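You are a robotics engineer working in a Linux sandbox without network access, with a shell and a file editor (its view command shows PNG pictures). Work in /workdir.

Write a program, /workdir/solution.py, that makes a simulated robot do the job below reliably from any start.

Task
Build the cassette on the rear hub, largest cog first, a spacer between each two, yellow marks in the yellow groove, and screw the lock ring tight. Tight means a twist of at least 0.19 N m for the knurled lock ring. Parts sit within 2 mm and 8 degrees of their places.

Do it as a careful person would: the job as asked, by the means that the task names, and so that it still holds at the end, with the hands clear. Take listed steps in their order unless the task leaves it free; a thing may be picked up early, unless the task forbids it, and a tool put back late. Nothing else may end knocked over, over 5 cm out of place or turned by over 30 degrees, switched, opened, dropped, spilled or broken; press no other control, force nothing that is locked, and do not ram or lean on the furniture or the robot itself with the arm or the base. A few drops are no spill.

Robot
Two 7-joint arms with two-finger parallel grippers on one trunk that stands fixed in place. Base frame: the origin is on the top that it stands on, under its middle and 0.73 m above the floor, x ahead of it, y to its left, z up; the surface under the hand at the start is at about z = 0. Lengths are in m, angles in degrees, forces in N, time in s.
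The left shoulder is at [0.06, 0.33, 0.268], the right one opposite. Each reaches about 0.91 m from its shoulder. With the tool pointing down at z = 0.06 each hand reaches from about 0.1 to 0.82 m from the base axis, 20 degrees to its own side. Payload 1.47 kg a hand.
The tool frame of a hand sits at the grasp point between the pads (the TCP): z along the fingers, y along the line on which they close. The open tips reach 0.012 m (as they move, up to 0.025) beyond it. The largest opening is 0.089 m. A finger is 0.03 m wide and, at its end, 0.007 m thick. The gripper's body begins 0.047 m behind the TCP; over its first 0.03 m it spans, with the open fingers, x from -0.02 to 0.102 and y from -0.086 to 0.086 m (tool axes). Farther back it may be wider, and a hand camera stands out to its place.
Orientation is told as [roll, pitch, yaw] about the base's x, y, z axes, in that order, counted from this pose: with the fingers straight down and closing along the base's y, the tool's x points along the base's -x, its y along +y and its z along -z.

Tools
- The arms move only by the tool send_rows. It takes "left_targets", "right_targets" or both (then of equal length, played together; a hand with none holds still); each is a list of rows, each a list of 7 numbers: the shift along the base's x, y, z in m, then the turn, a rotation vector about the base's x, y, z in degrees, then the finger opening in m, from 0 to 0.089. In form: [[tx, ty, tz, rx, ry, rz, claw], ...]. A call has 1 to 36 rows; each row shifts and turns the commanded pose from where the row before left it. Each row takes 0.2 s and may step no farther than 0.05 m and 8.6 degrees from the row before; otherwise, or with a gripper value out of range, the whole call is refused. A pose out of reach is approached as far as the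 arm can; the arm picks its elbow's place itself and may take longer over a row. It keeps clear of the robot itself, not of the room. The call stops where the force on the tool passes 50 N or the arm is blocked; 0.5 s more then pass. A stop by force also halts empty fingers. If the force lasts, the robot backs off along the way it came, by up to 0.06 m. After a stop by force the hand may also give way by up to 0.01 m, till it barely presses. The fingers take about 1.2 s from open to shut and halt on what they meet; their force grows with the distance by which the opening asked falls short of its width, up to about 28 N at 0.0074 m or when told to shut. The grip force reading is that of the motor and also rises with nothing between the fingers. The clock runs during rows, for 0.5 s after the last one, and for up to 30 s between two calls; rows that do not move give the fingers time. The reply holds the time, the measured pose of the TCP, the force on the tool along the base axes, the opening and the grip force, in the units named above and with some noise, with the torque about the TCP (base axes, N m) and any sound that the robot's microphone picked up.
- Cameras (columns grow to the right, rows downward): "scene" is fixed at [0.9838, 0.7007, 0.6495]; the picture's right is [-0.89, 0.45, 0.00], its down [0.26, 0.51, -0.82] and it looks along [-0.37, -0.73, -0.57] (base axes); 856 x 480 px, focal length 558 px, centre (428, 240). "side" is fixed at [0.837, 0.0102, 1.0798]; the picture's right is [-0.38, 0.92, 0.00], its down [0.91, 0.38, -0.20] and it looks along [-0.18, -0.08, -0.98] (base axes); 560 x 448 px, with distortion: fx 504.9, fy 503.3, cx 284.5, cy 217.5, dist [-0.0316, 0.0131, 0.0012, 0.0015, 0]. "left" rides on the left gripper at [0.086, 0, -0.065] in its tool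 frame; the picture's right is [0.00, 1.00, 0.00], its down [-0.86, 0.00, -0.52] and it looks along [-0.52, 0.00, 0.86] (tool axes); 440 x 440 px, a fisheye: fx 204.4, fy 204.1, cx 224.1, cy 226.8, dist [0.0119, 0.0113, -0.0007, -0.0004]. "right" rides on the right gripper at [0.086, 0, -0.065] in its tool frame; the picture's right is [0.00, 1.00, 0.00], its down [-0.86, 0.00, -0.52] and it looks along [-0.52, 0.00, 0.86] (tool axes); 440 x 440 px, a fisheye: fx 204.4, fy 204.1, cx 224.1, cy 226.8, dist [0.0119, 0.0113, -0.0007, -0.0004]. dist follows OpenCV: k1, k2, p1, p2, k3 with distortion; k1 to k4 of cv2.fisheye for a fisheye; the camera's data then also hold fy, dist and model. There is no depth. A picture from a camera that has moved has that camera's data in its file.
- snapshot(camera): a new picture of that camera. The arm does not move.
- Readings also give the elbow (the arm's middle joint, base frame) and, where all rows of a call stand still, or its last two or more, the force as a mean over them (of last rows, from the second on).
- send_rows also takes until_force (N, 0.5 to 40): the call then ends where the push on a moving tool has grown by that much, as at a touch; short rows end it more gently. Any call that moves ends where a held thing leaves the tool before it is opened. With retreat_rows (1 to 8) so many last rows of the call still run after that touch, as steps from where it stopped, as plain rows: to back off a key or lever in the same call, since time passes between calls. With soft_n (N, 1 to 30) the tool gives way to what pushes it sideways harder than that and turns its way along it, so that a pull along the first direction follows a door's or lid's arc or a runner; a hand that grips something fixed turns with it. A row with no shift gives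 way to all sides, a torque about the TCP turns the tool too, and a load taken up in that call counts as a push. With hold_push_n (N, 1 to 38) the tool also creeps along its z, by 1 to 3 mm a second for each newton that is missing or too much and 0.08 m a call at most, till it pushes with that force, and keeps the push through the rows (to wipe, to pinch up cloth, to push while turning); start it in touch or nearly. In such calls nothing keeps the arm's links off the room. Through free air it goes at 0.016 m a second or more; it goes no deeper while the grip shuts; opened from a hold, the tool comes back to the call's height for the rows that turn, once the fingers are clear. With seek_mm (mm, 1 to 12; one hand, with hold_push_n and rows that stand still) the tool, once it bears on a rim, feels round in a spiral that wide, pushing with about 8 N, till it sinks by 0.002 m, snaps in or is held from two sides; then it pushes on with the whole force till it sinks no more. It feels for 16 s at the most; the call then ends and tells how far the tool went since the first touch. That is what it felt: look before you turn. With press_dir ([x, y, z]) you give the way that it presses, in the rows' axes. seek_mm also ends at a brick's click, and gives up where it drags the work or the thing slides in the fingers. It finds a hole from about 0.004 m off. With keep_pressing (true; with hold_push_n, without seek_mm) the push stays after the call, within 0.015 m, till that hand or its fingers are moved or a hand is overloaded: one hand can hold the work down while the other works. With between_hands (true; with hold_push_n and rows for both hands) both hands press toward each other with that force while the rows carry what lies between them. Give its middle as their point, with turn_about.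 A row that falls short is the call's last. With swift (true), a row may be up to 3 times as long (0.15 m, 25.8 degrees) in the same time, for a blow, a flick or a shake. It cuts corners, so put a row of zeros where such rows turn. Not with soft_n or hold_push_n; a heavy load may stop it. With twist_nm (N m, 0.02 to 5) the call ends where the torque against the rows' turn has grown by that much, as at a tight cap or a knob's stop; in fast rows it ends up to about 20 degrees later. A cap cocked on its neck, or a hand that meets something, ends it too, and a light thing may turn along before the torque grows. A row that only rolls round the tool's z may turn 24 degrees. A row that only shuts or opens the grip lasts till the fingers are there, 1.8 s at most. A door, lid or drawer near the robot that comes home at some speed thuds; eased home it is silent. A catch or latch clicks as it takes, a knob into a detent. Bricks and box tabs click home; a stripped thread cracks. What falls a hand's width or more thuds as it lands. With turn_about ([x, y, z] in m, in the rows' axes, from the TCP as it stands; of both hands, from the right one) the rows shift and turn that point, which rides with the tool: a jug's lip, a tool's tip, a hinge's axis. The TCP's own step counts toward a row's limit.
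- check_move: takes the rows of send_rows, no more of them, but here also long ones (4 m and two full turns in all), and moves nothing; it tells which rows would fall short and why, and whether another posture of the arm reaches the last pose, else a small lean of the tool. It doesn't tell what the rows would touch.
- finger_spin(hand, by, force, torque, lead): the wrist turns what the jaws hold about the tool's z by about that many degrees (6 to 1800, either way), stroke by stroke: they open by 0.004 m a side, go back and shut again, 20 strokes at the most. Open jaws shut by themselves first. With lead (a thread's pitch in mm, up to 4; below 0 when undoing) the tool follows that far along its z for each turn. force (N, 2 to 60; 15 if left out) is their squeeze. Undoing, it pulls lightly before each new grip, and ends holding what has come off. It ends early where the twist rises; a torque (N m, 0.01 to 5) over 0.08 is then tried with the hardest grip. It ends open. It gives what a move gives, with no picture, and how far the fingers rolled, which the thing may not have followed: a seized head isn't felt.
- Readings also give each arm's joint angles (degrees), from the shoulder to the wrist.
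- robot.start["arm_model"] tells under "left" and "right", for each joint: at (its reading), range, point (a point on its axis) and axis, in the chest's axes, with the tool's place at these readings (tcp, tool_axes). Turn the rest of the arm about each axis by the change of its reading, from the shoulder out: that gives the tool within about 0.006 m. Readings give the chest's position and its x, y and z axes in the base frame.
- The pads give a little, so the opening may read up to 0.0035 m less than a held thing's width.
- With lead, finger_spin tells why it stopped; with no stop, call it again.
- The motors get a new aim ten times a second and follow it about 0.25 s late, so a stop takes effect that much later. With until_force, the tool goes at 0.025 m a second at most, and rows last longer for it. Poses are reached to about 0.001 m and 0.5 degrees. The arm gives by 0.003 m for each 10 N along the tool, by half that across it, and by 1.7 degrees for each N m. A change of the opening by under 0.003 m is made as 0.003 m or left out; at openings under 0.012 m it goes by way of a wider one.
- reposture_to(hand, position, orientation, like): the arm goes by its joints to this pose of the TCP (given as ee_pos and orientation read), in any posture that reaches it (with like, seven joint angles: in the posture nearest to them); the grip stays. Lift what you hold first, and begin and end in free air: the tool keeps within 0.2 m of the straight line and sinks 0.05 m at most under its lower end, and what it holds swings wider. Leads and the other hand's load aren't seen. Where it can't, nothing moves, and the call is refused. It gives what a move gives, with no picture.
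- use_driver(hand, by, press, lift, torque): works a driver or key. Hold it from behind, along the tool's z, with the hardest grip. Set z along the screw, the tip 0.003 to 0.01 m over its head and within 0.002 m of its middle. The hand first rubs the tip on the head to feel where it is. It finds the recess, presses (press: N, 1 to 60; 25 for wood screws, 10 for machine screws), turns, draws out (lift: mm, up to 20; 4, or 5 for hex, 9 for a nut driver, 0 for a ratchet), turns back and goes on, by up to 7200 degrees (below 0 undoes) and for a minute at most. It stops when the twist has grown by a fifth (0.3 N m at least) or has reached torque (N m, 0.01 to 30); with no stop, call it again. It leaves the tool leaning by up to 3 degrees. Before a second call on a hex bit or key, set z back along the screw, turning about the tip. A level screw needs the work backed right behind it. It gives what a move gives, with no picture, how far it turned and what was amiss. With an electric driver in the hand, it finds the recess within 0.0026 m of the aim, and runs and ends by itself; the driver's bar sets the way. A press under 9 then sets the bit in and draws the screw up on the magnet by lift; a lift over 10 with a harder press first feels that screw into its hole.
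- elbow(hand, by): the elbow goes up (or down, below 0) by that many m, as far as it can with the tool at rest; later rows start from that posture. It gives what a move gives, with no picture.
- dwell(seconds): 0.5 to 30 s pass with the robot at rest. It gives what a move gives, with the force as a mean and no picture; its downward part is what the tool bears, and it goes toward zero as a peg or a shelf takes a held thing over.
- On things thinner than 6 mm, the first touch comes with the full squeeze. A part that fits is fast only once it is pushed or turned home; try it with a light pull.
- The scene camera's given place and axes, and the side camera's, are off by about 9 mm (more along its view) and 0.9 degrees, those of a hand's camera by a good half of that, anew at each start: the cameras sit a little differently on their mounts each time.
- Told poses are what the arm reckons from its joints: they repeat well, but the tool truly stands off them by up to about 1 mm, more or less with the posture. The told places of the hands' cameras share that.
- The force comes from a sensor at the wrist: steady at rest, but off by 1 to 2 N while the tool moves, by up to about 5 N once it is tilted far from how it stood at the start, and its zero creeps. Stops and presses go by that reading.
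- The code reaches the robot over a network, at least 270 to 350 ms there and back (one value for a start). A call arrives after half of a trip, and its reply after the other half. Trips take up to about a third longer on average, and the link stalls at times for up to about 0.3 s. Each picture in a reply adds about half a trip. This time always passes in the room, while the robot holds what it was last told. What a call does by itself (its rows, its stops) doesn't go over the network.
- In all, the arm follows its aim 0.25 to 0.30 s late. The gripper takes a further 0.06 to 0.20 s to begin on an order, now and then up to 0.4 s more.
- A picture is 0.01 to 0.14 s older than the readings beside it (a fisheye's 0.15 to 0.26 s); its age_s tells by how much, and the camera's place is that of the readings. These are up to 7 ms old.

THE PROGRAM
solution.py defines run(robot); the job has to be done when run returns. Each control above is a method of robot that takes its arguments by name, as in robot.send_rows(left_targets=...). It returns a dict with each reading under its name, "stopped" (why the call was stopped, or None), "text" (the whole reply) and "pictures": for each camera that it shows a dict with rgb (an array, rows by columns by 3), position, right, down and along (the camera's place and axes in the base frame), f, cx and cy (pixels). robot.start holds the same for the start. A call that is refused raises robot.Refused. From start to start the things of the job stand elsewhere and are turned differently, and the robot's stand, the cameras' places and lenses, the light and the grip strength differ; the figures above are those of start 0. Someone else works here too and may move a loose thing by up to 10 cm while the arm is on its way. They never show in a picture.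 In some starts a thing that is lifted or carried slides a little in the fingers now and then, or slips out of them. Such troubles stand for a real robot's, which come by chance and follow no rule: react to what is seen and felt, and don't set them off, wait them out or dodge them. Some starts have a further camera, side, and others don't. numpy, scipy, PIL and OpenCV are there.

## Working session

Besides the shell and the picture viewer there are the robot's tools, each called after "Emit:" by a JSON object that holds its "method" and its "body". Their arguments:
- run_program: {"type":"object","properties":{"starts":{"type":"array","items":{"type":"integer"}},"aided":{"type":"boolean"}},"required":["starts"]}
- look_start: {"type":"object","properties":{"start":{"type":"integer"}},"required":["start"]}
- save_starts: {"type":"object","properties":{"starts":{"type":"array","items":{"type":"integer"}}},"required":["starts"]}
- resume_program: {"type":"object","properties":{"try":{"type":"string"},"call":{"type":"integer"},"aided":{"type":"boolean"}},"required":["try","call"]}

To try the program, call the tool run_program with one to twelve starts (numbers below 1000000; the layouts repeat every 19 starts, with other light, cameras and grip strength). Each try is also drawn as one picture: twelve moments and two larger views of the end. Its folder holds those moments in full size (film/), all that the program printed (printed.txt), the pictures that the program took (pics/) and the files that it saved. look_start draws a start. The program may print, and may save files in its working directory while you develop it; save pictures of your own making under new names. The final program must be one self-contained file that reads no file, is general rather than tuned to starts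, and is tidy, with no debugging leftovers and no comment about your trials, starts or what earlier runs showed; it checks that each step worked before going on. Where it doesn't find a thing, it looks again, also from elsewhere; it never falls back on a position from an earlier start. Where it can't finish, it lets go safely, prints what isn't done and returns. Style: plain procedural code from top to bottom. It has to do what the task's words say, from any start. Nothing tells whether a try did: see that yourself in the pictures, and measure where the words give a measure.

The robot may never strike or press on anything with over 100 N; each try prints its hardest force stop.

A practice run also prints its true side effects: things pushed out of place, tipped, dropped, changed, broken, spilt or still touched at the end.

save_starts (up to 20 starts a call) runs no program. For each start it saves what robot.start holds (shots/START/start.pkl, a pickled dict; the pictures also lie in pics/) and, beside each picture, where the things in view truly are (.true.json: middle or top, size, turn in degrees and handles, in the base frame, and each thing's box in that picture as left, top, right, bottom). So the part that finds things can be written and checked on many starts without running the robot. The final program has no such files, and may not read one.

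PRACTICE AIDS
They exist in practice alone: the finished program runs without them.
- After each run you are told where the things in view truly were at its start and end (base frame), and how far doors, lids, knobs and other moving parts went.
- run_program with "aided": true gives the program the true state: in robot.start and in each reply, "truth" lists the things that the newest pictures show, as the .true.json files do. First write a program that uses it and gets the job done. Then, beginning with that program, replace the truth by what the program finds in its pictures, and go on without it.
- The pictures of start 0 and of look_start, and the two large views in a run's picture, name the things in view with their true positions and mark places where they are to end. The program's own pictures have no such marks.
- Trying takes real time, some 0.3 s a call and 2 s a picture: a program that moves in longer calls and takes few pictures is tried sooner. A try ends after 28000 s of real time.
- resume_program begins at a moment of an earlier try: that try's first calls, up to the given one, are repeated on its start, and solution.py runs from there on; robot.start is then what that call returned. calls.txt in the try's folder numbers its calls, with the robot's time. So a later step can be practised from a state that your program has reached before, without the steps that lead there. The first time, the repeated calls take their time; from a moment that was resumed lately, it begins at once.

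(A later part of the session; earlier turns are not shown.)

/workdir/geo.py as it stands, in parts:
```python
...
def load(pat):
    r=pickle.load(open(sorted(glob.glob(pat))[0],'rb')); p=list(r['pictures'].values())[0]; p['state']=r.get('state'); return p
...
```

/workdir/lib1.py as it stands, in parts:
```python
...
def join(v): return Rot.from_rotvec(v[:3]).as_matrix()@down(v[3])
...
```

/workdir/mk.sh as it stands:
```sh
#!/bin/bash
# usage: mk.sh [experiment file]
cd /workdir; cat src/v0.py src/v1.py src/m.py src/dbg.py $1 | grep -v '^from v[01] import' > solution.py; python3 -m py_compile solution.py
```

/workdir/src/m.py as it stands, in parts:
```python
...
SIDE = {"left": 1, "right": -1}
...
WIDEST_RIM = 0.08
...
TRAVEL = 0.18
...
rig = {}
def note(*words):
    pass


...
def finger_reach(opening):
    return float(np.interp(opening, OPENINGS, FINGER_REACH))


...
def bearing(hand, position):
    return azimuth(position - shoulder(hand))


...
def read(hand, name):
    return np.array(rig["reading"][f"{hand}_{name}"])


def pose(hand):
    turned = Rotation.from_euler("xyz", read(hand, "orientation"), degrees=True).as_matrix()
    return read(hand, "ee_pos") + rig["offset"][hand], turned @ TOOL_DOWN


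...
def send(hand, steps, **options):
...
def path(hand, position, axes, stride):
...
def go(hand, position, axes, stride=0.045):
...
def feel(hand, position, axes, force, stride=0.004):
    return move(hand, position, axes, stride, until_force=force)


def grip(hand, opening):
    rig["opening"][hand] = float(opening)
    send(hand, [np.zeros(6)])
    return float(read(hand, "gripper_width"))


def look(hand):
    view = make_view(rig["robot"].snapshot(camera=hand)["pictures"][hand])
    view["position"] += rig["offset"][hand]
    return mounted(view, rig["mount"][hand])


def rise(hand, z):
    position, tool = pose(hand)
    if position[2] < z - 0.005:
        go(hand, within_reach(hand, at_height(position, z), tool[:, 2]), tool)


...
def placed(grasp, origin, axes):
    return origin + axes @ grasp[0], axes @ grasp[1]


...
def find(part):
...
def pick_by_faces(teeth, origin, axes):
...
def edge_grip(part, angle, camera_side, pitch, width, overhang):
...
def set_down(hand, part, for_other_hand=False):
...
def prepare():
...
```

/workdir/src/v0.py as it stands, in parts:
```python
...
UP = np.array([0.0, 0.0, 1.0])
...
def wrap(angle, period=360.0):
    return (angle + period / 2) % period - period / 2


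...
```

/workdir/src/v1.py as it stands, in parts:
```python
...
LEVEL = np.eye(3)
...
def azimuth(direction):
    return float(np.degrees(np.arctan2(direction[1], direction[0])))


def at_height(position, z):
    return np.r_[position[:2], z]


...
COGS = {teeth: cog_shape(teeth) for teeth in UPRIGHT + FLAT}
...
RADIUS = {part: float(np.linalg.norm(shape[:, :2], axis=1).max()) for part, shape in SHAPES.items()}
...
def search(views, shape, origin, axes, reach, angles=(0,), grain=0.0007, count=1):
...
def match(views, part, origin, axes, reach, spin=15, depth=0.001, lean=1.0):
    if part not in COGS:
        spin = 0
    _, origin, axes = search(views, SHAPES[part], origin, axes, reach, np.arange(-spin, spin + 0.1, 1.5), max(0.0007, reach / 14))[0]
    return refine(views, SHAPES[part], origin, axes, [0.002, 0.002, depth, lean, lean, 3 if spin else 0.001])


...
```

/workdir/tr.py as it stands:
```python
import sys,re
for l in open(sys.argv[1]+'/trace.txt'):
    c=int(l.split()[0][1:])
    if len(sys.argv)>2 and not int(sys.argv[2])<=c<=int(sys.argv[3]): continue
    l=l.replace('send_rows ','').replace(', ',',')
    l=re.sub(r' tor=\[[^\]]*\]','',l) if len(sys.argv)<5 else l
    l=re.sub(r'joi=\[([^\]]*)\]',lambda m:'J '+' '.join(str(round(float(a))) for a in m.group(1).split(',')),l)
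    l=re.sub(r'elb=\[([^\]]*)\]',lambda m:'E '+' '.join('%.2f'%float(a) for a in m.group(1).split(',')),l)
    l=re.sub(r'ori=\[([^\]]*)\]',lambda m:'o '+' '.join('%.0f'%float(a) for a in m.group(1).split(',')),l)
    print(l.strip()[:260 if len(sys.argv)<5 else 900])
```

```bash
cd /workdir && grep -h -E "TRY 28" runs/021_*/log.txt | cut -d']' -f2- | cut -c1-170; for d in runs/022_* runs/023_*; do awk -v d=$d '/ find /{p=$5} / grip /{g=$5" "$7" "$8} /lying/{l=1} /touched/{t=$0; sub(/.*touched/,"",t)} /closed/{if(l){c=$0; sub(/.*closed/,"",c); print substr(d,6), p, g, t, c}; l=0} /MISHAP/{l=0}' $d/log.txt; done | cut -c1-110 | paste - - | head -50
```

```text
 TRY 28 10 0.5 0 q 0.704 | touch -0.48 1.20 set -0.0771 closed 0.123 0.1 0.0408 27.7 | mid 0.0408 after 0.0408 80.00 0 [ 1.27 -1.36]
 TRY 28 10 0 0 q 0.771 | touch -0.503 0.1 set -1.10 closed 1.70 4.80 0 22.3 | mid 0.0 after 0.0 1.00 0 [  2.03 -15.99]
 TRY 28 20 0.5 0 q 0.757 | touch -0.328 0.6 set -0.898 closed 1.90 -0.3 0 22.8 | mid 0.0 after 0.0 1.00 0 [  0.48 -17.21]
 TRY 28 20 0 0 q 0.75 | touch -0.646 0.1 set -1.22 closed 1.68 4.70 0 22.4 | mid 0.0 after 0.0 1.00 0 [  1.98 -13.64]
 TRY 28 30 0.5 0 q 0.735 | touch -0.591 0.4 set -1.16 closed -0.264 -0.4 0.0411 27.5 | mid 0.0411 after 0.0411 81.00 0 [ 0.76 -2.03]
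 TRY 28 30 0 0 q 0.76 | touch -0.459 0.5 set -1.06 closed -0.061 0.2 0.0408 26.8 | mid 0.0408 after 0.0408 80.00 0 [ 1.29 -1.8 ]
 TRY 28 10 0.5 -0.001 q 0.711 | touch -0.54 0.2 set -1.14 closed -0.437 3.20 0.0411 27.8 | mid 0.0411 after 0.0411 79.00 0 [ 2.12 -1.74]
 TRY 28 10 0 -0.001 q 0.774 | touch -0.378 1.10 set -1.03 closed -0.0295 3.50 0.0411 26.9 | mid 0.0187 after 0.0 1.00 0 [ 5.23 -3.04]
 TRY 28 20 0.5 -0.001 q 0.74 | touch -0.481 -0.4 set -1.13 closed -0.234 3.60 0.0411 27.3 | mid 0.0411 after 0.0411 80.00 0 [ 1.66 -2.59]
 TRY 28 20 0 -0.001 q 0.765 | touch -0.47 0.3 set -1.09 closed -0.592 2.60 0.0411 26.7 | mid 0.0411 after 0.0411 80.00 0 [ 1.33 -2.17]
 TRY 28 30 0.5 -0.001 q 0.76 | touch -0.748 0 set -1.32 closed -0.421 2.90 0.0411 27.0 | mid 0.0411 after 0.0 1.00 0 [16.55 10.62]
 TRY 28 30 0 -0.001 q 0.723 | touch -0.31 -0.5 set -0.783 closed 1.32 5.70 0 21.8 | mid 0.0 after 0.0 1.00 0 [  4.   -15.49]
022_start20 28 grip [0.83 0.56  [-0.29  0.03 -0.48]  left 0.0408 [-0.6  0.9  3. ]	022_start20 28 grip [0.67 0.77  [ 0.97  0.04 -0.72]  left 0 [0.  0.2 7.9]
022_start20 28 grip [0.53 0.9  [-0.04 -0.33 -0.56]  left 0 [-1.6  0.7  8.7]	022_start20 28 grip [0.8 0.94  [ 0.64 -0.13 -0.01]  left 0.0013 [0.4 0.  0.4]
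022_start20 28 grip [0.63 1.  [ 0.69  0.38 -0.65]  left 0.0408 [ 1.2 -0.5  3.8]	022_start20 28 grip [-0.83 0.34  [ 0.48  0.81 -0.89]  right 0 [-0.4  0.2  0.7]
022_start20 28 grip [0.11 0.73  [ 1.09 -0.01 -0.6 ]  left 0.0408 [0.2 0.4 5.1]	022_start31 spacer grip [ 0.57  [ 0.44 -0.31 -1.48]  left 0.042 [-0.1 -0.7  3.2]
022_start34 12 grip [-0.57 0.09  [ 0.43 -0.16 -1.19]  right 0.0516 [ 1.3 -0.5  1.6]	022_start36 18 grip [-0.46 -0.29  [ 0.83 -0.95 -4.46]  left 0.0661 [-2.4  1.4 10.2]
022_start36 18 grip [-0.62 0.02  [-0.32 -0.18 -1.94]  right 0 [ 0.6 -0.1  1.2]	022_start36 18 grip [-0.51 -0.37  [ 0.39 -0.39 -1.78]  right 0 [ 0.6 -0.4  1.1]
022_start36 18 grip [-0.4 -0.29  [ 0.87  0.07 -2.71]  right 0 [ 0.4 -0.7  1.3]	022_start36 18 grip [-0.53 -0.45  [-0.5  -0.51 -1.73]  right 0 [ 0.1 -1.1  0.9]
022_start36 18 grip [-0.29 -0.14  [ 0.44 -0.72 -1.77]  right 0 [ 0.  -0.8  0.9]	022_start36 18 grip [-1.07 -0.08  [ 0.63 -0.09 -1.88]  right 0 [-0.2 -0.5  1.2]
022_start36 18 grip [-0.53 -0.08  [ 0.42  0.37 -0.25]  right 0.0293 [-0.5 -1.2  5.2]	022_start36 18 grip [-0.67 0.2  [-0.35 -0.33 -1.55]  right 0.035 [-0.1 -1.4  6.3]
022_start36 18 grip [-0.87 0.17  [-0.15  0.28 -1.32]  right 0 [ 0.6 -0.7  1. ]	022_start36 18 grip [-0.75 -0.27  [ 0.28  0.45 -1.26]  right 0 [-0.7 -0.8  0.7]
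022_start36 18 grip [ 0.07  [ 0.13 -0.54 -2.12]  right 0.0065 [-0.6 -0.3  1.3]	023_start30 18 grip [ 0.48  [-0.06  0.45  1.42]  right 0 [ 0.7 -0.5  4.8]
023_start30 18 grip [ 0.54  [-0.17 -0.46  0.56]  right 0 [-0.5 -0.1  2.2]	023_start30 18 grip [-0.28 0.11  [-1.02 -0.04  1.17]  right 0 [-1.3 -1.2  4.9]
023_start30 18 grip [ 0.06  [-0.33 -0.54  1.51]  right 0 [ 0.  -0.2  4.5]	023_start30 18 grip [ 0.8  [ 0.2  -0.02  0.22]  right 0 [ 1.3 -0.6  4.1]
023_start30 18 grip [ 0.41  [ 0.36 -0.5   1.22]  right 0 [0.5 0.1 2.8]	023_start30 18 grip [ 0.87  [ 0.41 -0.49  1.1 ]  right 0 [ 0.5 -0.8  2.5]
023_start30 18 grip [ 0.81  [ 0.46 -0.01  0.8 ]  right 0 [ 0.6 -1.6  5.4]	023_start30 18 grip [ 0.75  [0.95 0.   0.86]  right 0 [ 1.  -1.   4.9]
023_start30 18 grip [ 0.7  [-0.26  0.    0.58]  right 0 [ 0.9 -0.9  3. ]	023_start30 18 grip [ 0.41  [-0.3  -0.68  0.49]  right 0 [ 0.1 -2.1  6.1]
023_start30 18 grip [ 0.35  [ 0.3  -0.1   1.19]  right 0 [ 1.5 -1.1  4.5]	023_start30 18 grip [-0.13 -0.25  [ 0.16 -0.6   1.66]  right 0 [ 0.9 -0.8  3.1]
023_start30 18 grip [ 0.12  [0.76 0.04 1.15]  right 0 [0.8 0.3 4. ]	023_start46 spacer grip [-0.81 -0.39  [-0.39 -0.63 -0.46]  right 0.0415 [-1.2  0.2  2.6]
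023_start49 18 grip [0.02 0.51  [0.46 0.07 0.22]  left 0 [ 0.7 -0.8  3.7]	023_start49 18 grip [-0.56 -0.08  [-0.12  0.89 -0.4 ]  right 0 [-0.7  0.   4.7]
023_start49 18 grip [-0.26 0.64  [ 0.03 -0.13 -0.37]  left 0 [0.3 0.  1.9]	023_start49 18 grip [-0.88 -0.06  [ 0.21 -0.5  -0.94]  left 0 [ 0.  -0.2  3.3]
023_start49 18 grip [-0.97 0.27  [ 0.35 -0.64  1.13]  left 0 [0.5 0.2 3.5]	023_start49 18 grip [-0.56 -0.03  [ 0.73 -0.09  1.17]  left 0 [ 0.1 -0.2  2.1]
023_start49 18 grip [-0.86 -0.19  [0.6  0.09 0.75]  left 0 [ 0.8 -0.2  1.9]	023_start49 18 grip [-0.35 0.01  [ 0.44 -0.48 -1.61]  right 0 [-0.4 -0.1  4.8]
023_start49 18 grip [-0.16 0.7  [ 0.24 -0.23 -0.29]  left 0 [-0.8 -0.2  4.4]	023_start49 18 grip [-0.48 0.63  [ 0.29 -0.36 -0.55]  left 0 [ 0.  -0.1  1.9]
023_start49 18 grip [-0.09 0.66  [-0.1  -0.45 -0.97]  left 0 [-1.1 -0.1  4.8]	023_start49 18 grip [-1.19 -0.55  [0.41 0.46 1.09]  right 0 [-0.8  0.3  4.6]
023_start49 18 grip [-0.72 0.77  [ 0.87 -0.78  0.68]  left 0 [ 0.5 -0.4  4.4]	023_start49 18 grip [0.3 0.61  [ 0.73 -0.19  1.2 ]  left 0 [-1.1 -0.3  4.3]
023_start49 18 grip [-1.28 -0.07  [ 0.16 -0.83  1.35]  right 0 [0.5 0.  4. ]	023_start49 18 grip [-1.08 -0.23  [ 0.14  0.37 -1.68]  right 0 [-1.   0.6  5.4]
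023_start49 18 grip [-0.33 0.1  [ 0.24 -0.34 -1.03]  right 0 [0.2 0.  4.4]	023_start49 18 grip [-1.03 0.3  [ 0.07  0.5  -0.25]  left 0 [-0.3  0.1  4.2]
023_start49 18 grip [-1.28 -0.09  [-0.75  0.38 -0.28]  right 0 [0.  0.6 2.2]	
```

```bash
cd /workdir && cat > e.py <<'EOF'
def trial(hand, part, origin, spot, rnd):
    mode = rnd.choice(["wall", "wall", "rim"]) if 2 * RADIUS[part] <= WIDEST_RIM else "wall"
    pitch = rnd.choice([10, 25, 40]) if mode == "wall" else rnd.choice([0, 0, 25])
    push, soft = rnd.choice([0, 4, 14]), rnd.choice([0, 1])
    want = azimuth(spot - origin) + rnd.uniform(-40, 40)
    cam = min((90, -90), key=lambda c: abs(wrap(want + c - bearing(hand, origin))))
    width = 2 * RADIUS[part] if mode == "rim" else RADIUS[part] - 0.0175
    opening = min(width + 0.008, 0.089)
    rig["opening"][hand] = opening
    position, tool = placed(edge_grip(part, want, cam, pitch, width, 0), origin, LEVEL)
    go(hand, at_height(position - 0.05 * tool[:, 2], 0.09), tool)
    go(hand, position - 0.05 * tool[:, 2], tool)
    view = look(hand)
    _, origin, axes = search([view], COGS[part], origin, LEVEL, 0.03, range(0, 360, 2), 0.0012)[0]
    q, origin, axes = match([view], part, origin, axes, 0.004, 3, 0.0001, 0.1)
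    if q < 0.3:
        note("LOST", q); return None
    position, tool = placed(edge_grip(part, want, cam, pitch, width, 0), origin, LEVEL)
    go(hand, position + 0.012 * UP, tool)
    feel(hand, position - 0.008 * UP, tool, 2.5, 0.0012)
    touch = (pose(hand)[0] - position)[2] * 1e3
    sinking = (finger_reach(opening) - finger_reach(width)) * tool[2, 2]
    target = width - 0.002 if soft else 0
    if push:
        send(hand, [np.zeros(6)] * 6, hold_push_n=push, press_dir=[0, 0, -1])
        z1, f1 = (pose(hand)[0] - position)[2] * 1e3, read(hand, "force")[2]
        rig["opening"][hand] = float(target)
        send(hand, [np.zeros(6)] * 5, hold_push_n=push, press_dir=[0, 0, -1])
    else:
        send(hand, [np.r_[(sinking - 0.001) * UP, 0, 0, 0], np.zeros(6)])
        z1, f1 = (pose(hand)[0] - position)[2] * 1e3, read(hand, "force")[2]
        grip(hand, target)
    z2, f2, w2, g2 = (pose(hand)[0] - position)[2] * 1e3, read(hand, "force")[2], read(hand, "gripper_width") * 1e3, read(hand, "finger_force")
    send(hand, [np.r_[0, 0, 0.004, 0, 0, 0]] * 5 + [np.r_[0, 0, 0.03, 0, 0, 0]] * 2)
    w3, g3 = read(hand, "gripper_width") * 1e3, read(hand, "finger_force")
    ok = 0
    if w3 > 5 and g3 > 5:
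        rig["opening"][hand] = 0.0
        send(hand, [np.zeros(6)] * 3 + [np.r_[0, 0, 0.04, 0, 0, 8]] * 2 + [np.r_[0, 0, -0.04, 0, 0, -8]] * 2)
        ok = 1 + int(abs(read(hand, "gripper_width") - width) < 0.004)
    note("TRY", part, mode, pitch, push, soft, "ok", ok, "phase", int(wrap(want - azimuth(axes[:, 0])) % 360), "touch", touch, z1, f1, "closed", z2, f2, w2, g2, "up", w3)
    if ok == 2:
        send(hand, path(hand, at_height(position + spot - origin, position[2] + 0.02), tool, 0.04))
        send(hand, path(hand, at_height(position + spot - origin, position[2] - 0.003), tool, 0.003), until_force=3)
        origin = spot
    grip(hand, min(width + 0.012, 0.089))
    rise(hand, 0.09)
    return at_height(origin, 0.001)

def experiment(robot):
    rig.update(robot=robot, reading=robot.start, opening=dict.fromkeys(SIDE, 0.089), offset=dict.fromkeys(SIDE, np.zeros(3)),
               grasp={}, places={}, fixtures=[], fitted=[], tight=False)
    rig.update({"tried": [], "mishaps": 0, "let go at": None})
    rnd = _rd.Random(int(_tm.time() * 1000))
    prepare()
    part = {583: 18, 595: 18, 554: 16, 591: 24}[min((583, 595, 554, 591), key=lambda x: abs(x - 1e3 * robot.start["truth"][0]["centre"][0]))]
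    hand, grasp = pick_by_faces(part, *find(part))
    set_down(hand, part)
    origin = spot = rig["places"][part][0]
    origin = at_height(find(part)[0], 0.001)
    for _ in range(60):
        try:
            origin = trial(hand, part, origin, spot, rnd)
            if origin is None:
                rig["mishaps"] = 1
                origin = at_height(find(part)[0], 0.001)
        except (RuntimeError, robot.Refused) as e:
            note("ERR", e); grip(hand, 0.085); rise(hand, TRAVEL)
EOF
./mk.sh e.py; python3 - <<'EOF'
import pickle
s=pickle.load(open('/workdir/runs/023_start20/start.pkl','rb')); print(s['truth'][0])
EOF
```

```text
{'name': 'rear hub', 'centre': [0.583, 0.136, 0.068], 'size': [0.13, 0.13, 0.136], 'yaw': 84.0, 'tilt': 0, 'foot_top_z': [0.0, 0.136]}
```

Emit:
{"method": "run_program", "body": {"starts": [20,36,51,52], "aided": true}}

```text
start 20: the program ran to its end; ended at 1079 s after 615 calls; force stops 0; side effects: none; picture: runs/024_start20/film.png
truly, at the start (base frame, m): rear hub middle [0.583, 0.136, 0.068], turned 84.0 degrees; twenty eight tooth cog middle [0.472, -0.218, 0.067], turned -74.0 degrees; twenty four tooth cog middle [0.522, -0.204, 0.059], turned -74.0 degrees; twenty one tooth cog middle [0.672, -0.161, 0.053], turned -74.0 degrees; eighteen tooth cog middle [0.572, -0.189, 0.047], turned -74.0 degrees; sixteen tooth cog middle [0.622, -0.175, 0.043], turned -74.0 degrees; fourteen tooth cog middle [0.448, -0.09, 0.022], turned 141.0 degrees; thirteen tooth cog middle [0.624, -0.039, 0.022], turned 56.0 degrees; twelve tooth cog middle [0.536, -0.065, 0.022], turned 176.0 degrees; cassette spacer middle [0.668, 0.283, 0.023], turned 86.0 degrees; cassette spacer middle [0.674, 0.363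, 0.023], turned 86.0 degrees; cassette spacer middle [0.68, 0.443, 0.023], turned 86.0 degrees; cassette spacer middle [0.589, 0.289, 0.023], turned 86.0 degrees; cassette spacer middle [0.594, 0.369, 0.023], turned 86.0 degrees; cassette spacer middle [0.6, 0.448, 0.023], turned 86.0 degrees; cassette spacer middle [0.509, 0.294, 0.023], turned 86.0 degrees
truly, at the end (base frame, m): rear hub middle [0.583, 0.136, 0.068], turned 84.0 degrees; twenty eight tooth cog middle [0.418, -0.125, 0.068], turned -88.0 degrees; twenty four tooth cog middle [0.47, -0.124, 0.06], turned -88.0 degrees; twenty one tooth cog middle [0.626, -0.12, 0.053], turned -88.0 degrees; eighteen tooth cog middle [0.478, 0.112, 0.001], turned -87.0 degrees; sixteen tooth cog middle [0.574, -0.121, 0.043], turned -88.0 degrees; fourteen tooth cog middle [0.425, 0.004, 0.022], turned 126.0 degrees; thirteen tooth cog middle [0.61, 0.009, 0.022], turned 40.0 degrees; twelve tooth cog middle [0.513, 0.016, 0.02], turned 151.0 degrees; cassette spacer middle [0.668, 0.283, 0.023], turned 86.0 degrees; cassette spacer middle [0.674, 0.363, 0.023], turned 86.0 degrees; cassette spacer middle [0.68, 0.443, 0.023], turned 86.0 degrees; cassette spacer middle [0.589, 0.289, 0.023], turned 86.0 degrees; cassette spacer middle [0.594, 0.369, 0.023], turned 86.0 degrees; cassette spacer middle [0.6, 0.448, 0.023], turned 86.0 degrees; cassette spacer middle [0.509, 0.294, 0.023], turned 86.0 degrees

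start 36: the program ran to its end; ended at 123 s after 62 calls; force stops 0; side effects: none; picture: runs/024_start36/film.png
truly, at the start (base frame, m): rear hub middle [0.595, 0.083, 0.068], turned 85.0 degrees; twenty eight tooth cog middle [0.473, -0.199, 0.067], turned -100.0 degrees; twenty four tooth cog middle [0.525, -0.208, 0.059], turned -100.0 degrees; twenty one tooth cog middle [0.678, -0.236, 0.053], turned -100.0 degrees; eighteen tooth cog middle [0.576, -0.218, 0.047], turned -100.0 degrees; sixteen tooth cog middle [0.627, -0.227, 0.043], turned -100.0 degrees; fourteen tooth cog middle [0.508, -0.073, 0.022], turned 115.0 degrees; thirteen tooth cog middle [0.69, -0.106, 0.022], turned 30.0 degrees; twelve tooth cog middle [0.599, -0.09, 0.022], turned 150.0 degrees; cassette spacer middle [0.652, 0.224, 0.023], turned 82.0 degrees; cassette spacer middle [0.663, 0.303, 0.023], turned 82.0 degrees; cassette spacer middle [0.674, 0.383, 0.023], turned 82.0 degrees; cassette spacer middle [0.573, 0.235, 0.023], turned 82.0 degrees; cassette spacer middle [0.584, 0.314, 0.023], turned 82.0 degrees; cassette spacer middle [0.595, 0.394, 0.023], turned 82.0 degrees; cassette spacer middle [0.494, 0.246, 0.023], turned 82.0 degrees
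truly, at the end (base frame, m): rear hub middle [0.595, 0.083, 0.068], turned 85.0 degrees; twenty eight tooth cog middle [0.473, -0.199, 0.068], turned -100.0 degrees; twenty four tooth cog middle [0.525, -0.208, 0.059], turned -100.0 degrees; twenty one tooth cog middle [0.678, -0.236, 0.053], turned -100.0 degrees; eighteen tooth cog middle [0.583, -0.375, 0.001], turned -88.0 degrees; sixteen tooth cog middle [0.627, -0.227, 0.043], turned -100.0 degrees; fourteen tooth cog middle [0.508, -0.073, 0.022], turned 115.0 degrees; thirteen tooth cog middle [0.69, -0.106, 0.022], turned 30.0 degrees; twelve tooth cog middle [0.599, -0.09, 0.022], turned 150.0 degrees; cassette spacer middle [0.652, 0.224, 0.023], turned 82.0 degrees; cassette spacer middle [0.663, 0.303, 0.023], turned 82.0 degrees; cassette spacer middle [0.674, 0.383, 0.023], turned 82.0 degrees; cassette spacer middle [0.573, 0.235, 0.023], turned 82.0 degrees; cassette spacer middle [0.584, 0.314, 0.023], turned 82.0 degrees; cassette spacer middle [0.595, 0.394, 0.023], turned 82.0 degrees; cassette spacer middle [0.494, 0.246, 0.023], turned 82.0 degrees
ddle + [along, 0, 0], inward(hand)) for along in (-0.08, 0.08)]
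            ~~~~~~~~~^^^^^^^^^^^^^^^^^^^^^^^^^^^^^^^^^^^^^^^^^^^^
  File "solution.py", line 496, in look_from
    hover(hand, position, downward(side))
    ~~~~~^^^^^^^^^^^^^^^^^^^^^^^^^^^^^^^^
  File "solution.py", line 492, in hover
    go(hand, within_reach(hand, position, tool[:, 2]), tool)
    ~~^^^^^^^^^^^^^^^^^^^^^^^^^^^^^^^^^^^^^^^^^^^^^^^^^^^^^^
  File "solution.py", line 451, in go
    raise RuntimeError(f"the {hand} arm does not reach {position.round(2)}")
RuntimeError: the right arm does not reach [ 0.66 -0.43  0.18]

start 51: the program ran to its end; ended at 1146 s after 549 calls; force stops 0; side effects: none; picture: runs/024_start51/film.png
truly, at the start (base frame, m): rear hub middle [0.554, 0.026, 0.068], turned 81.0 degrees; twenty eight tooth cog middle [0.475, -0.272, 0.067], turned -96.0 degrees; twenty four tooth cog middle [0.527, -0.277, 0.059], turned -96.0 degrees; twenty one tooth cog middle [0.682, -0.293, 0.053], turned -96.0 degrees; eighteen tooth cog middle [0.578, -0.282, 0.047], turned -96.0 degrees; sixteen tooth cog middle [0.63, -0.287, 0.043], turned -96.0 degrees; fourteen tooth cog middle [0.5, -0.144, 0.022], turned 119.0 degrees; thirteen tooth cog middle [0.683, -0.162, 0.022], turned 34.0 degrees; twelve tooth cog middle [0.591, -0.153, 0.022], turned 154.0 degrees; cassette spacer middle [0.692, 0.201, 0.023], turned 98.0 degrees; cassette spacer middle [0.681, 0.28, 0.023], turned 98.0 degrees; cassette spacer middle [0.669, 0.359, 0.023], turned 98.0 degrees; cassette spacer middle [0.613, 0.189, 0.023], turned 98.0 degrees; cassette spacer middle [0.601, 0.269, 0.023], turned 98.0 degrees; cassette spacer middle [0.59, 0.348, 0.023], turned 98.0 degrees; cassette spacer middle [0.534, 0.178, 0.023], turned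 98.0 degrees
truly, at the end (base frame, m): rear hub middle [0.554, 0.026, 0.068], turned 81.0 degrees; twenty eight tooth cog middle [0.475, -0.272, 0.068], turned -96.0 degrees; twenty four tooth cog middle [0.527, -0.277, 0.06], turned -96.0 degrees; twenty one tooth cog middle [0.682, -0.293, 0.053], turned -96.0 degrees; eighteen tooth cog middle [0.578, -0.282, 0.047], turned -96.0 degrees; sixteen tooth cog middle [0.6, -0.428, 0.001], turned -85.0 degrees; fourteen tooth cog middle [0.5, -0.144, 0.022], turned 119.0 degrees; thirteen tooth cog middle [0.683, -0.162, 0.022], turned 34.0 degrees; twelve tooth cog middle [0.591, -0.153, 0.022], turned 154.0 degrees; cassette spacer middle [0.692, 0.201, 0.023], turned 98.0 degrees; cassette spacer middle [0.681, 0.28, 0.023], turned 98.0 degrees; cassette spacer middle [0.669, 0.359, 0.023], turned 98.0 degrees; cassette spacer middle [0.613, 0.189, 0.023], turned 98.0 degrees; cassette spacer middle [0.601, 0.269, 0.023], turned 98.0 degrees; cassette spacer middle [0.59, 0.348, 0.023], turned 98.0 degrees; cassette spacer middle [0.534, 0.178, 0.023], turned 98.0 degrees
(_Spy(robot))
    ~~~~~~~~~~~~~~~~~~~~~~~~~~~~~~~~~~~~~^^^^^^^^^^^^^
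  File "solution.py", line 1269, in experiment
    note("ERR", e); grip(hand, 0.085); rise(hand, TRAVEL)
                                       ~~~~^^^^^^^^^^^^^^
  File "solution.py", line 473, in rise
    go(hand, within_reach(hand, at_height(position, z), tool[:, 2]), tool)
    ~~^^^^^^^^^^^^^^^^^^^^^^^^^^^^^^^^^^^^^^^^^^^^^^^^^^^^^^^^^^^^^^^^^^^^
  File "solution.py", line 451, in go
    raise RuntimeError(f"the {hand} arm does not reach {position.round(2)}")
RuntimeError: the right arm does not reach [ 0.62 -0.4   0.18]

start 52: the program ran to its end; ended at 1489 s after 727 calls; force stops 0; side effects: none; picture: runs/024_start52/film.png
truly, at the start (base frame, m): rear hub middle [0.591, 0.093, 0.068], turned 81.0 degrees; twenty eight tooth cog middle [0.477, -0.236, 0.067], turned -95.0 degrees; twenty four tooth cog middle [0.529, -0.24, 0.059], turned -95.0 degrees; twenty one tooth cog middle [0.684, -0.253, 0.053], turned -95.0 degrees; eighteen tooth cog middle [0.581, -0.244, 0.047], turned -95.0 degrees; sixteen tooth cog middle [0.633, -0.248, 0.043], turned -95.0 degrees; fourteen tooth cog middle [0.499, -0.107, 0.022], turned 120.0 degrees; thirteen tooth cog middle [0.683, -0.122, 0.022], turned 35.0 degrees; twelve tooth cog middle [0.591, -0.115, 0.022], turned 155.0 degrees; cassette spacer middle [0.678, 0.272, 0.023], turned 101.0 degrees; cassette spacer middle [0.662, 0.35, 0.023], turned 101.0 degrees; cassette spacer middle [0.647, 0.429, 0.023], turned 101.0 degrees; cassette spacer middle [0.599, 0.256, 0.023], turned 101.0 degrees; cassette spacer middle [0.584, 0.335, 0.023], turned 101.0 degrees; cassette spacer middle [0.568, 0.413, 0.023], turned 101.0 degrees; cassette spacer middle [0.521, 0.241, 0.023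], turned 101.0 degrees
truly, at the end (base frame, m): rear hub middle [0.591, 0.093, 0.068], turned 81.0 degrees; twenty eight tooth cog middle [0.476, -0.234, 0.067], turned -95.0 degrees; twenty four tooth cog middle [0.521, -0.415, 0.001], turned -138.0 degrees; twenty one tooth cog middle [0.684, -0.253, 0.053], turned -95.0 degrees; eighteen tooth cog middle [0.581, -0.244, 0.047], turned -95.0 degrees; sixteen tooth cog middle [0.632, -0.248, 0.043], turned -95.0 degrees; fourteen tooth cog middle [0.499, -0.107, 0.022], turned 120.0 degrees; thirteen tooth cog middle [0.683, -0.122, 0.022], turned 35.0 degrees; twelve tooth cog middle [0.591, -0.115, 0.022], turned 155.0 degrees; cassette spacer middle [0.678, 0.272, 0.023], turned 101.0 degrees; cassette spacer middle [0.662, 0.35, 0.023], turned 101.0 degrees; cassette spacer middle [0.647, 0.429, 0.023], turned 101.0 degrees; cassette spacer middle [0.599, 0.256, 0.023], turned 101.0 degrees; cassette spacer middle [0.584, 0.335, 0.023], turned 101.0 degrees; cassette spacer middle [0.568, 0.413, 0.023], turned 101.0 degrees; cassette spacer middle [0.521, 0.241, 0.023], turned 101.0 degrees
```

```bash
cd /workdir && python3 - <<'EOF'
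import glob,re,collections
T=collections.defaultdict(list)
for f in sorted(glob.glob('runs/024_*/log.txt')):
    for l in open(f):
        m=re.search(r'TRY (\d+) (\w+) (\d+) (\d+) (\d) ok (\d)',l)
        if m: T[(m[2],int(m[3]),int(m[4]),m[5])].append(m[1]+':'+m[6])
for k in sorted(T): print(k,' '.join(sorted(T[k])))
EOF
grep -h -E "ERR|LOST" runs/024_*/log.txt | cut -c1-120 | head -20; grep -h -E "go miss" runs/024_start36/log.txt | cut -c1-150; python3 tr.py runs/024_start36 54 62 | cut -c1-330
```

```text
('rim', 0, 0, '0') 16:0 16:0 18:0 18:0 18:0
('rim', 0, 0, '1') 16:0 16:0 18:0 18:0
('rim', 0, 4, '0') 16:0 16:0 18:0 18:0
('rim', 0, 4, '1') 16:0 18:0 18:0
('rim', 0, 14, '1') 18:0
('rim', 25, 0, '1') 16:2 16:2 18:0 18:0 18:0
('rim', 25, 4, '0') 16:2 18:0 18:0
('rim', 25, 4, '1') 16:2 18:0
('rim', 25, 14, '0') 16:2 16:2 18:0 18:0
('rim', 25, 14, '1') 16:2 16:2 16:2 18:0 18:0 18:2
('wall', 10, 0, '0') 16:0 18:0 18:0 24:0
('wall', 10, 0, '1') 16:2 18:0 18:0 18:0 24:0 24:0 24:0
('wall', 10, 4, '0') 16:0 18:0 24:0
('wall', 10, 4, '1') 16:0 16:0 18:0 18:0 24:0 24:2
('wall', 10, 14, '0') 16:0 16:0 18:0 18:0 24:0 24:0 24:2
('wall', 10, 14, '1') 24:0 24:2 24:2 24:2
('wall', 25, 0, '0') 16:0 16:0 16:2 18:0 18:0 18:0 18:0 24:0 24:2 24:2 24:2
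('wall', 25, 0, '1') 16:0 16:0 16:2 18:0 18:0 18:0 18:2 24:0 24:2 24:2
('wall', 25, 4, '0') 16:0 18:0 18:0 18:0 18:0 24:0 24:0 24:0
('wall', 25, 4, '1') 16:0 18:0 24:0 24:0 24:2
('wall', 25, 14, '0') 16:2 24:0 24:2
('wall', 25, 14, '1') 16:0 18:0 24:0 24:0 24:0 24:0 24:2 24:2
('wall', 40, 0, '0') 16:2 16:2 16:2 18:0 18:0 18:0 24:0 24:2 24:2
('wall', 40, 0, '1') 16:0 16:0 18:0 18:0 18:0 24:1
('wall', 40, 4, '0') 18:0 24:2 24:2 24:2
('wall', 40, 4, '1') 16:2 18:0 18:0 24:0 24:0 24:1 24:2
('wall', 40, 14, '0') 16:2 18:0 24:0 24:2 24:2 24:2 24:2 24:2
('wall', 40, 14, '1') 16:0 16:2 16:2 18:0 18:0 18:0 24:0 24:0 24:0 24:2 24:2
[640s c360 p51] ERR the right arm was stopped (stopped in row 1 (right hand): the arm was blocked; the commanded pose is
[784s c447 p61] LOST 0.148
[1140s c546 p63] ERR the right arm does not reach [ 0.63 -0.4   0.07]
    note("ERR", e); grip(hand, 0.085); rise(hand, TRAVEL)
[646s c314 p43] ERR the right arm does not reach [ 0.5  -0.39  0.04]
[789s c383 p49] ERR the right arm does not reach [ 0.49 -0.41  0.07]
[795s c387 p49] ERR the right arm does not reach [ 0.48 -0.42  0.09]
[122s c61 p19] go miss right [-53.05   0.02   0.2 ] 0.141 [ 0.66 -0.43  0.18] 0.555
[123s c62 p19] go miss right [-51.65   0.12   0.  ] 0.51 [ 0.66 -0.43  0.18] 0.555
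c54 right n=3 t=103.9 ee_=[0.5547,-0.3754,0.1413] o 45 -0 -90 for=[0.1,-0.2,-0.8] gri=0.0015 fin=24.9 J 109 -11 -113 155 11 -25 -110 E 0.13 -0.39 0.55
c55 right n=32 t=109.4 ee_=[0.5558,-0.3744,0.0606] o 45 -0 -90 for=[-0.3,-0.8,-0.5] gri=0.0015 fin=24.3 J 130 -33 -132 151 18 -42 -126 E 0.21 -0.45 0.50 stopped in row 23 (right hand): the force on the tool changed by as much as was asked; the commanded pose n
c56 right n=1 t=111.1 ee_=[0.555,-0.3755,0.0606] o 45 -0 -90 for=[-0.4,-0.6,-0.3] gri=0.0319 fin=0.2 J 130 -33 -132 151 18 -42 -126 E 0.21 -0.45 0.50
c57 right n=13 t=114.7 ee_=[0.5198,-0.3752,0.0951] o 45 -0 -90 for=[0.2,-0.7,-0.3] gri=0.0319 fin=0.2 J 118 -20 -122 160 14 -37 -117 E 0.16 -0.42 0.53
c58 right n=2 t=116.6 ee_=[0.5195,-0.3747,0.18] o 45 -0 -90 for=[-0.1,-0.7,-0.2] gri=0.0319 fin=0.0 J 101 12 -124 153 -67 -26 -36 E 0.10 -0.29 0.56
c59 right n=6 t=119.2 ee_=[0.5004,-0.426,0.1801] o -0 -0 -90 for=[0.0,-0.4,0.3] gri=0.0699 fin=0.2 J 31 50 -76 92 -131 -78 40 E 0.28 -0.25 0.45
c61 right n=4 t=121.6 ee_=[0.6066,-0.4258,0.1802] o 0 -0 -90 for=[-0.4,-0.4,0.1] gri=0.0699 fin=0.0 J -1 69 -60 26 -126 -96 66 E 0.34 -0.38 0.35 right hand out of reach,approached as far as the arm can: row 3 (row 3: joint 6 at its end (1 is at the shoulder); 
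c62 right n=2 t=122.7 ee_=[0.608,-0.4257,0.18] o 0 0 -90 for=[-0.1,-0.3,-0.1] gri=0.0699 fin=0.1 J -1 69 -60 26 -125 -96 66 E 0.34 -0.38 0.35 right hand out of reach,approached as far as the arm can: row 1 (row 1: joint 6 at its end (1 is at the shoulder); sho
```

```bash
cd /workdir && grep -h -E "TRY 18 rim|TRY 16 rim" runs/024_*/log.txt | cut -d']' -f2- | cut -c6-120 | sort | awk '{print}' | head -40; grep -h -E "TRY (18|16) wall (25|40) 0" runs/024_*/log.txt | cut -d']' -f2- | cut -c6-120 | sort; grep -h -E "find|set down" runs/024_start20/log.txt | cut -c1-100
```

```text
16 rim 0 0 0 ok 0 phase 159 touch -2.43 -0.626 0 closed 7.07 -0.3 0 18.8 up 0
16 rim 0 0 0 ok 0 phase 185 touch -2.52 -0.423 0 closed 6.58 10.90 0 19.2 up 0
16 rim 0 0 1 ok 0 phase 11 touch -2.43 -1.23 -0.1 closed 1.37 3.00 66.60 0.7 up 65.90
16 rim 0 0 1 ok 0 phase 140 touch -2.43 -0.729 0.5 closed 0.271 2.90 67.20 0.8 up 66.60
16 rim 0 4 0 ok 0 phase 162 touch -2.43 -2.73 4.20 closed 7.57 1.60 23.70 3.1 up 0
16 rim 0 4 0 ok 0 phase 346 touch -2.23 -2.53 3.80 closed 7.77 0.4 14.10 1.1 up 0
16 rim 0 4 1 ok 0 phase 193 touch -2.43 -2.53 4.10 closed 1.77 0.8 67.20 0.1 up 67.20
16 rim 25 0 1 ok 2 phase 204 touch -2.27 -1.37 -0.1 closed 0.233 3.10 67.50 24.8 up 67.50
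16 rim 25 0 1 ok 2 phase 325 touch -2.27 -1.07 0.2 closed 0.228 2.90 67.50 23.6 up 67.50
16 rim 25 14 0 ok 2 phase 202 touch -2.37 -3.77 9.30 closed 0.132 13.70 67.50 23.7 up 67.50
16 rim 25 14 0 ok 2 phase 346 touch -2.07 -4.57 7.50 closed 0.134 14.20 67.80 24.3 up 67.80
16 rim 25 14 1 ok 2 phase 157 touch -2.17 -3.87 9.70 closed 0.133 13.30 67.50 24.0 up 67.50
16 rim 25 14 1 ok 2 phase 357 touch -2.07 -1.67 13.90 closed 0.13 14.40 67.50 24.2 up 67.50
16 rim 25 14 1 ok 2 phase 56 touch -1.97 -2.67 14.30 closed 0.332 13.60 67.50 24.3 up 67.50
16 rim 25 4 0 ok 2 phase 65 touch -2.07 -2.27 4.00 closed 0.334 3.90 67.80 24.2 up 67.80
16 rim 25 4 1 ok 2 phase 63 touch -2.17 -2.37 4.90 closed 0.132 2.00 67.50 24.6 up 67.50
18 rim 0 0 0 ok 0 phase 112 touch 5.87 6.87 0.2 closed 9.07 4.20 0 22.0 up 0
18 rim 0 0 0 ok 0 phase 87 touch 5.88 7.28 0.1 closed 16.08 10.80 0 21.0 up 0
18 rim 0 0 0 ok 0 phase 99 touch 16.08 20.58 -0.2 closed 20.38 -0.1 0 22.5 up 0
18 rim 0 0 1 ok 0 phase 146 touch 6.07 8.57 0 closed 9.37 1.90 74.40 0.9 up 74.10
18 rim 0 0 1 ok 0 phase 78 touch 6.28 8.38 0.1 closed 9.28 2.60 74.10 1.0 up 73.60
18 rim 0 14 1 ok 0 phase 87 touch 5.78 3.18 13.90 closed 7.68 13.40 76.70 5.8 up 74.40
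18 rim 0 4 0 ok 0 phase 110 touch 5.87 5.57 3.80 closed 18.77 0.7 0 8.9 up 0
18 rim 0 4 0 ok 0 phase 52 touch 5.78 3.38 3.90 closed 9.78 5.40 21.30 1.9 up 0
18 rim 0 4 1 ok 0 phase 129 touch 6.38 5.48 4.20 closed 8.98 3.80 75.70 2.4 up 74.40
18 rim 0 4 1 ok 0 phase 87 touch 5.88 5.38 4.00 closed 9.38 4.00 74.40 1.6 up 73.60
18 rim 25 0 1 ok 0 phase 113 touch 6.30 7.40 -0.7 closed 8.50 0.9 73.60 0.0 up 74.10
18 rim 25 0 1 ok 0 phase 126 touch 6.21 7.11 -0.9 closed 6.91 -0.1 73.60 0.1 up 73.60
18 rim 25 0 1 ok 0 phase 93 touch 6.30 7.30 -0.3 closed 9.10 3.10 74.90 2.1 up 74.10
18 rim 25 14 0 ok 0 phase 115 touch 5.80 1.60 13.50 closed 6.60 13.00 0 22.4 up 0
18 rim 25 14 0 ok 0 phase 140 touch 6.11 1.11 12.30 closed 7.31 -0.8 0 14.1 up 0
18 rim 25 14 1 ok 0 phase 125 touch 13.20 1.40 2.30 closed 1.50 2.10 75.90 0.8 up 74.40
18 rim 25 14 1 ok 0 phase 93 touch 6.30 3.20 13.90 closed 2.00 13.30 77.50 7.0 up 73.60
18 rim 25 14 1 ok 2 phase 75 touch -1.20 -4.10 15.20 closed 0.199 14.10 75.70 27.6 up 75.70
18 rim 25 4 0 ok 0 phase 131 touch 6.40 5.80 3.80 closed 6.60 4.60 0 22.4 up 0
18 rim 25 4 0 ok 0 phase 62 touch 6.00 5.60 4.10 closed 7.40 4.70 0 22.5 up 0
18 rim 25 4 1 ok 0 phase 147 touch 0.102 -2.70 5.00 closed 3.10 -0.8 74.10 0.0 up 74.10
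16 wall 25 0 0 ok 0 phase 176 touch -0.183 -0.283 2.50 closed 0.817 1.50 0 18.9 up 0
16 wall 25 0 0 ok 0 phase 336 touch -0.0837 -0.0837 2.70 closed 0.816 4.80 0 19.1 up 0
16 wall 25 0 0 ok 2 phase 162 touch 0.0173 -0.283 2.70 closed -0.183 2.90 17.30 24.9 up 17.30
16 wall 25 0 1 ok 0 phase 146 touch -0.0785 -0.0785 2.60 closed 1.22 0.7 14.40 0.4 up 14.10
16 wall 25 0 1 ok 0 phase 152 touch -0.38 -0.38 2.60 closed 1.12 0.7 15.70 0.8 up 14.70
16 wall 25 0 1 ok 2 phase 44 touch -0.0792 -0.179 2.60 closed -0.0792 2.70 17.30 17.7 up 17.30
16 wall 40 0 0 ok 2 phase 153 touch -0.0511 -0.0511 2.90 closed -0.151 3.50 17.30 25.2 up 17.30
16 wall 40 0 0 ok 2 phase 153 touch 0.0487 0.0487 2.70 closed 0.0487 3.10 17.30 24.8 up 17.30
16 wall 40 0 0 ok 2 phase 315 touch -0.0513 -0.151 2.80 closed -0.0513 2.90 17.60 25.0 up 17.60
16 wall 40 0 1 ok 0 phase 174 touch -0.15 -0.15 2.80 closed -0.0498 2.80 16.00 16.3 up 14.40
16 wall 40 0 1 ok 0 phase 18 touch -0.146 -0.146 3.20 closed 1.65 1.60 15.40 0.0 up 15.40
18 wall 25 0 0 ok 0 phase 102 touch 8.36 8.46 -0.4 closed 7.66 -0.7 0 22.8 up 0
18 wall 25 0 0 ok 0 phase 120 touch 8.36 8.36 -0.5 closed 7.86 -0.8 0 21.6 up 0
18 wall 25 0 0 ok 0 phase 120 touch 8.66 8.66 -0.6 closed 8.86 2.00 20.80 28.4 up 0
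18 wall 25 0 0 ok 0 phase 192 touch 8.46 8.46 -0.5 closed 9.36 2.20 0 22.1 up 0
18 wall 25 0 1 ok 0 phase 71 touch 6.46 6.66 1.70 closed 6.16 -0.1 17.90 0.1 up 17.90
18 wall 25 0 1 ok 0 phase 88 touch 3.66 4.46 0.4 closed 3.06 -0.2 18.70 0.0 up 18.70
18 wall 25 0 1 ok 0 phase 97 touch 8.36 8.36 -0.6 closed 8.66 2.00 19.20 1.1 up 18.70
18 wall 25 0 1 ok 2 phase 124 touch -0.537 -0.537 -0.5 closed -0.337 1.60 21.30 17.5 up 21.30
18 wall 40 0 0 ok 0 phase 154 touch 8.50 8.40 0.5 closed 7.30 -0.2 0 22.1 up 0
18 wall 40 0 0 ok 0 phase 30 touch 8.50 8.50 2.50 closed 7.80 0.8 0 22.6 up 0
18 wall 40 0 0 ok 0 phase 82 touch 8.60 8.60 2.40 closed 7.60 -0.3 0 23.0 up 0
18 wall 40 0 1 ok 0 phase 110 touch 8.70 8.70 1.60 closed 8.60 2.10 19.20 1.0 up 18.70
18 wall 40 0 1 ok 0 phase 79 touch 6.80 7.10 0.1 closed 6.60 -0.2 18.50 0.2 up 18.50
18 wall 40 0 1 ok 0 phase 84 touch 8.30 8.30 1.80 closed 8.70 3.40 18.70 1.2 up 18.50
[81s c46 p18] find 18 0.41 [-1.16  0.2   2.26] 88.75
[97s c52 p18] set down right [0.48 0.01 0.  ]
[118s c62 p20] find 18 0.397 [ 3.39 12.4   0.03] 0.371
[793s c452 p63] find 18 0.123 [ -0.22 -10.05  -0.55] 0.499
```

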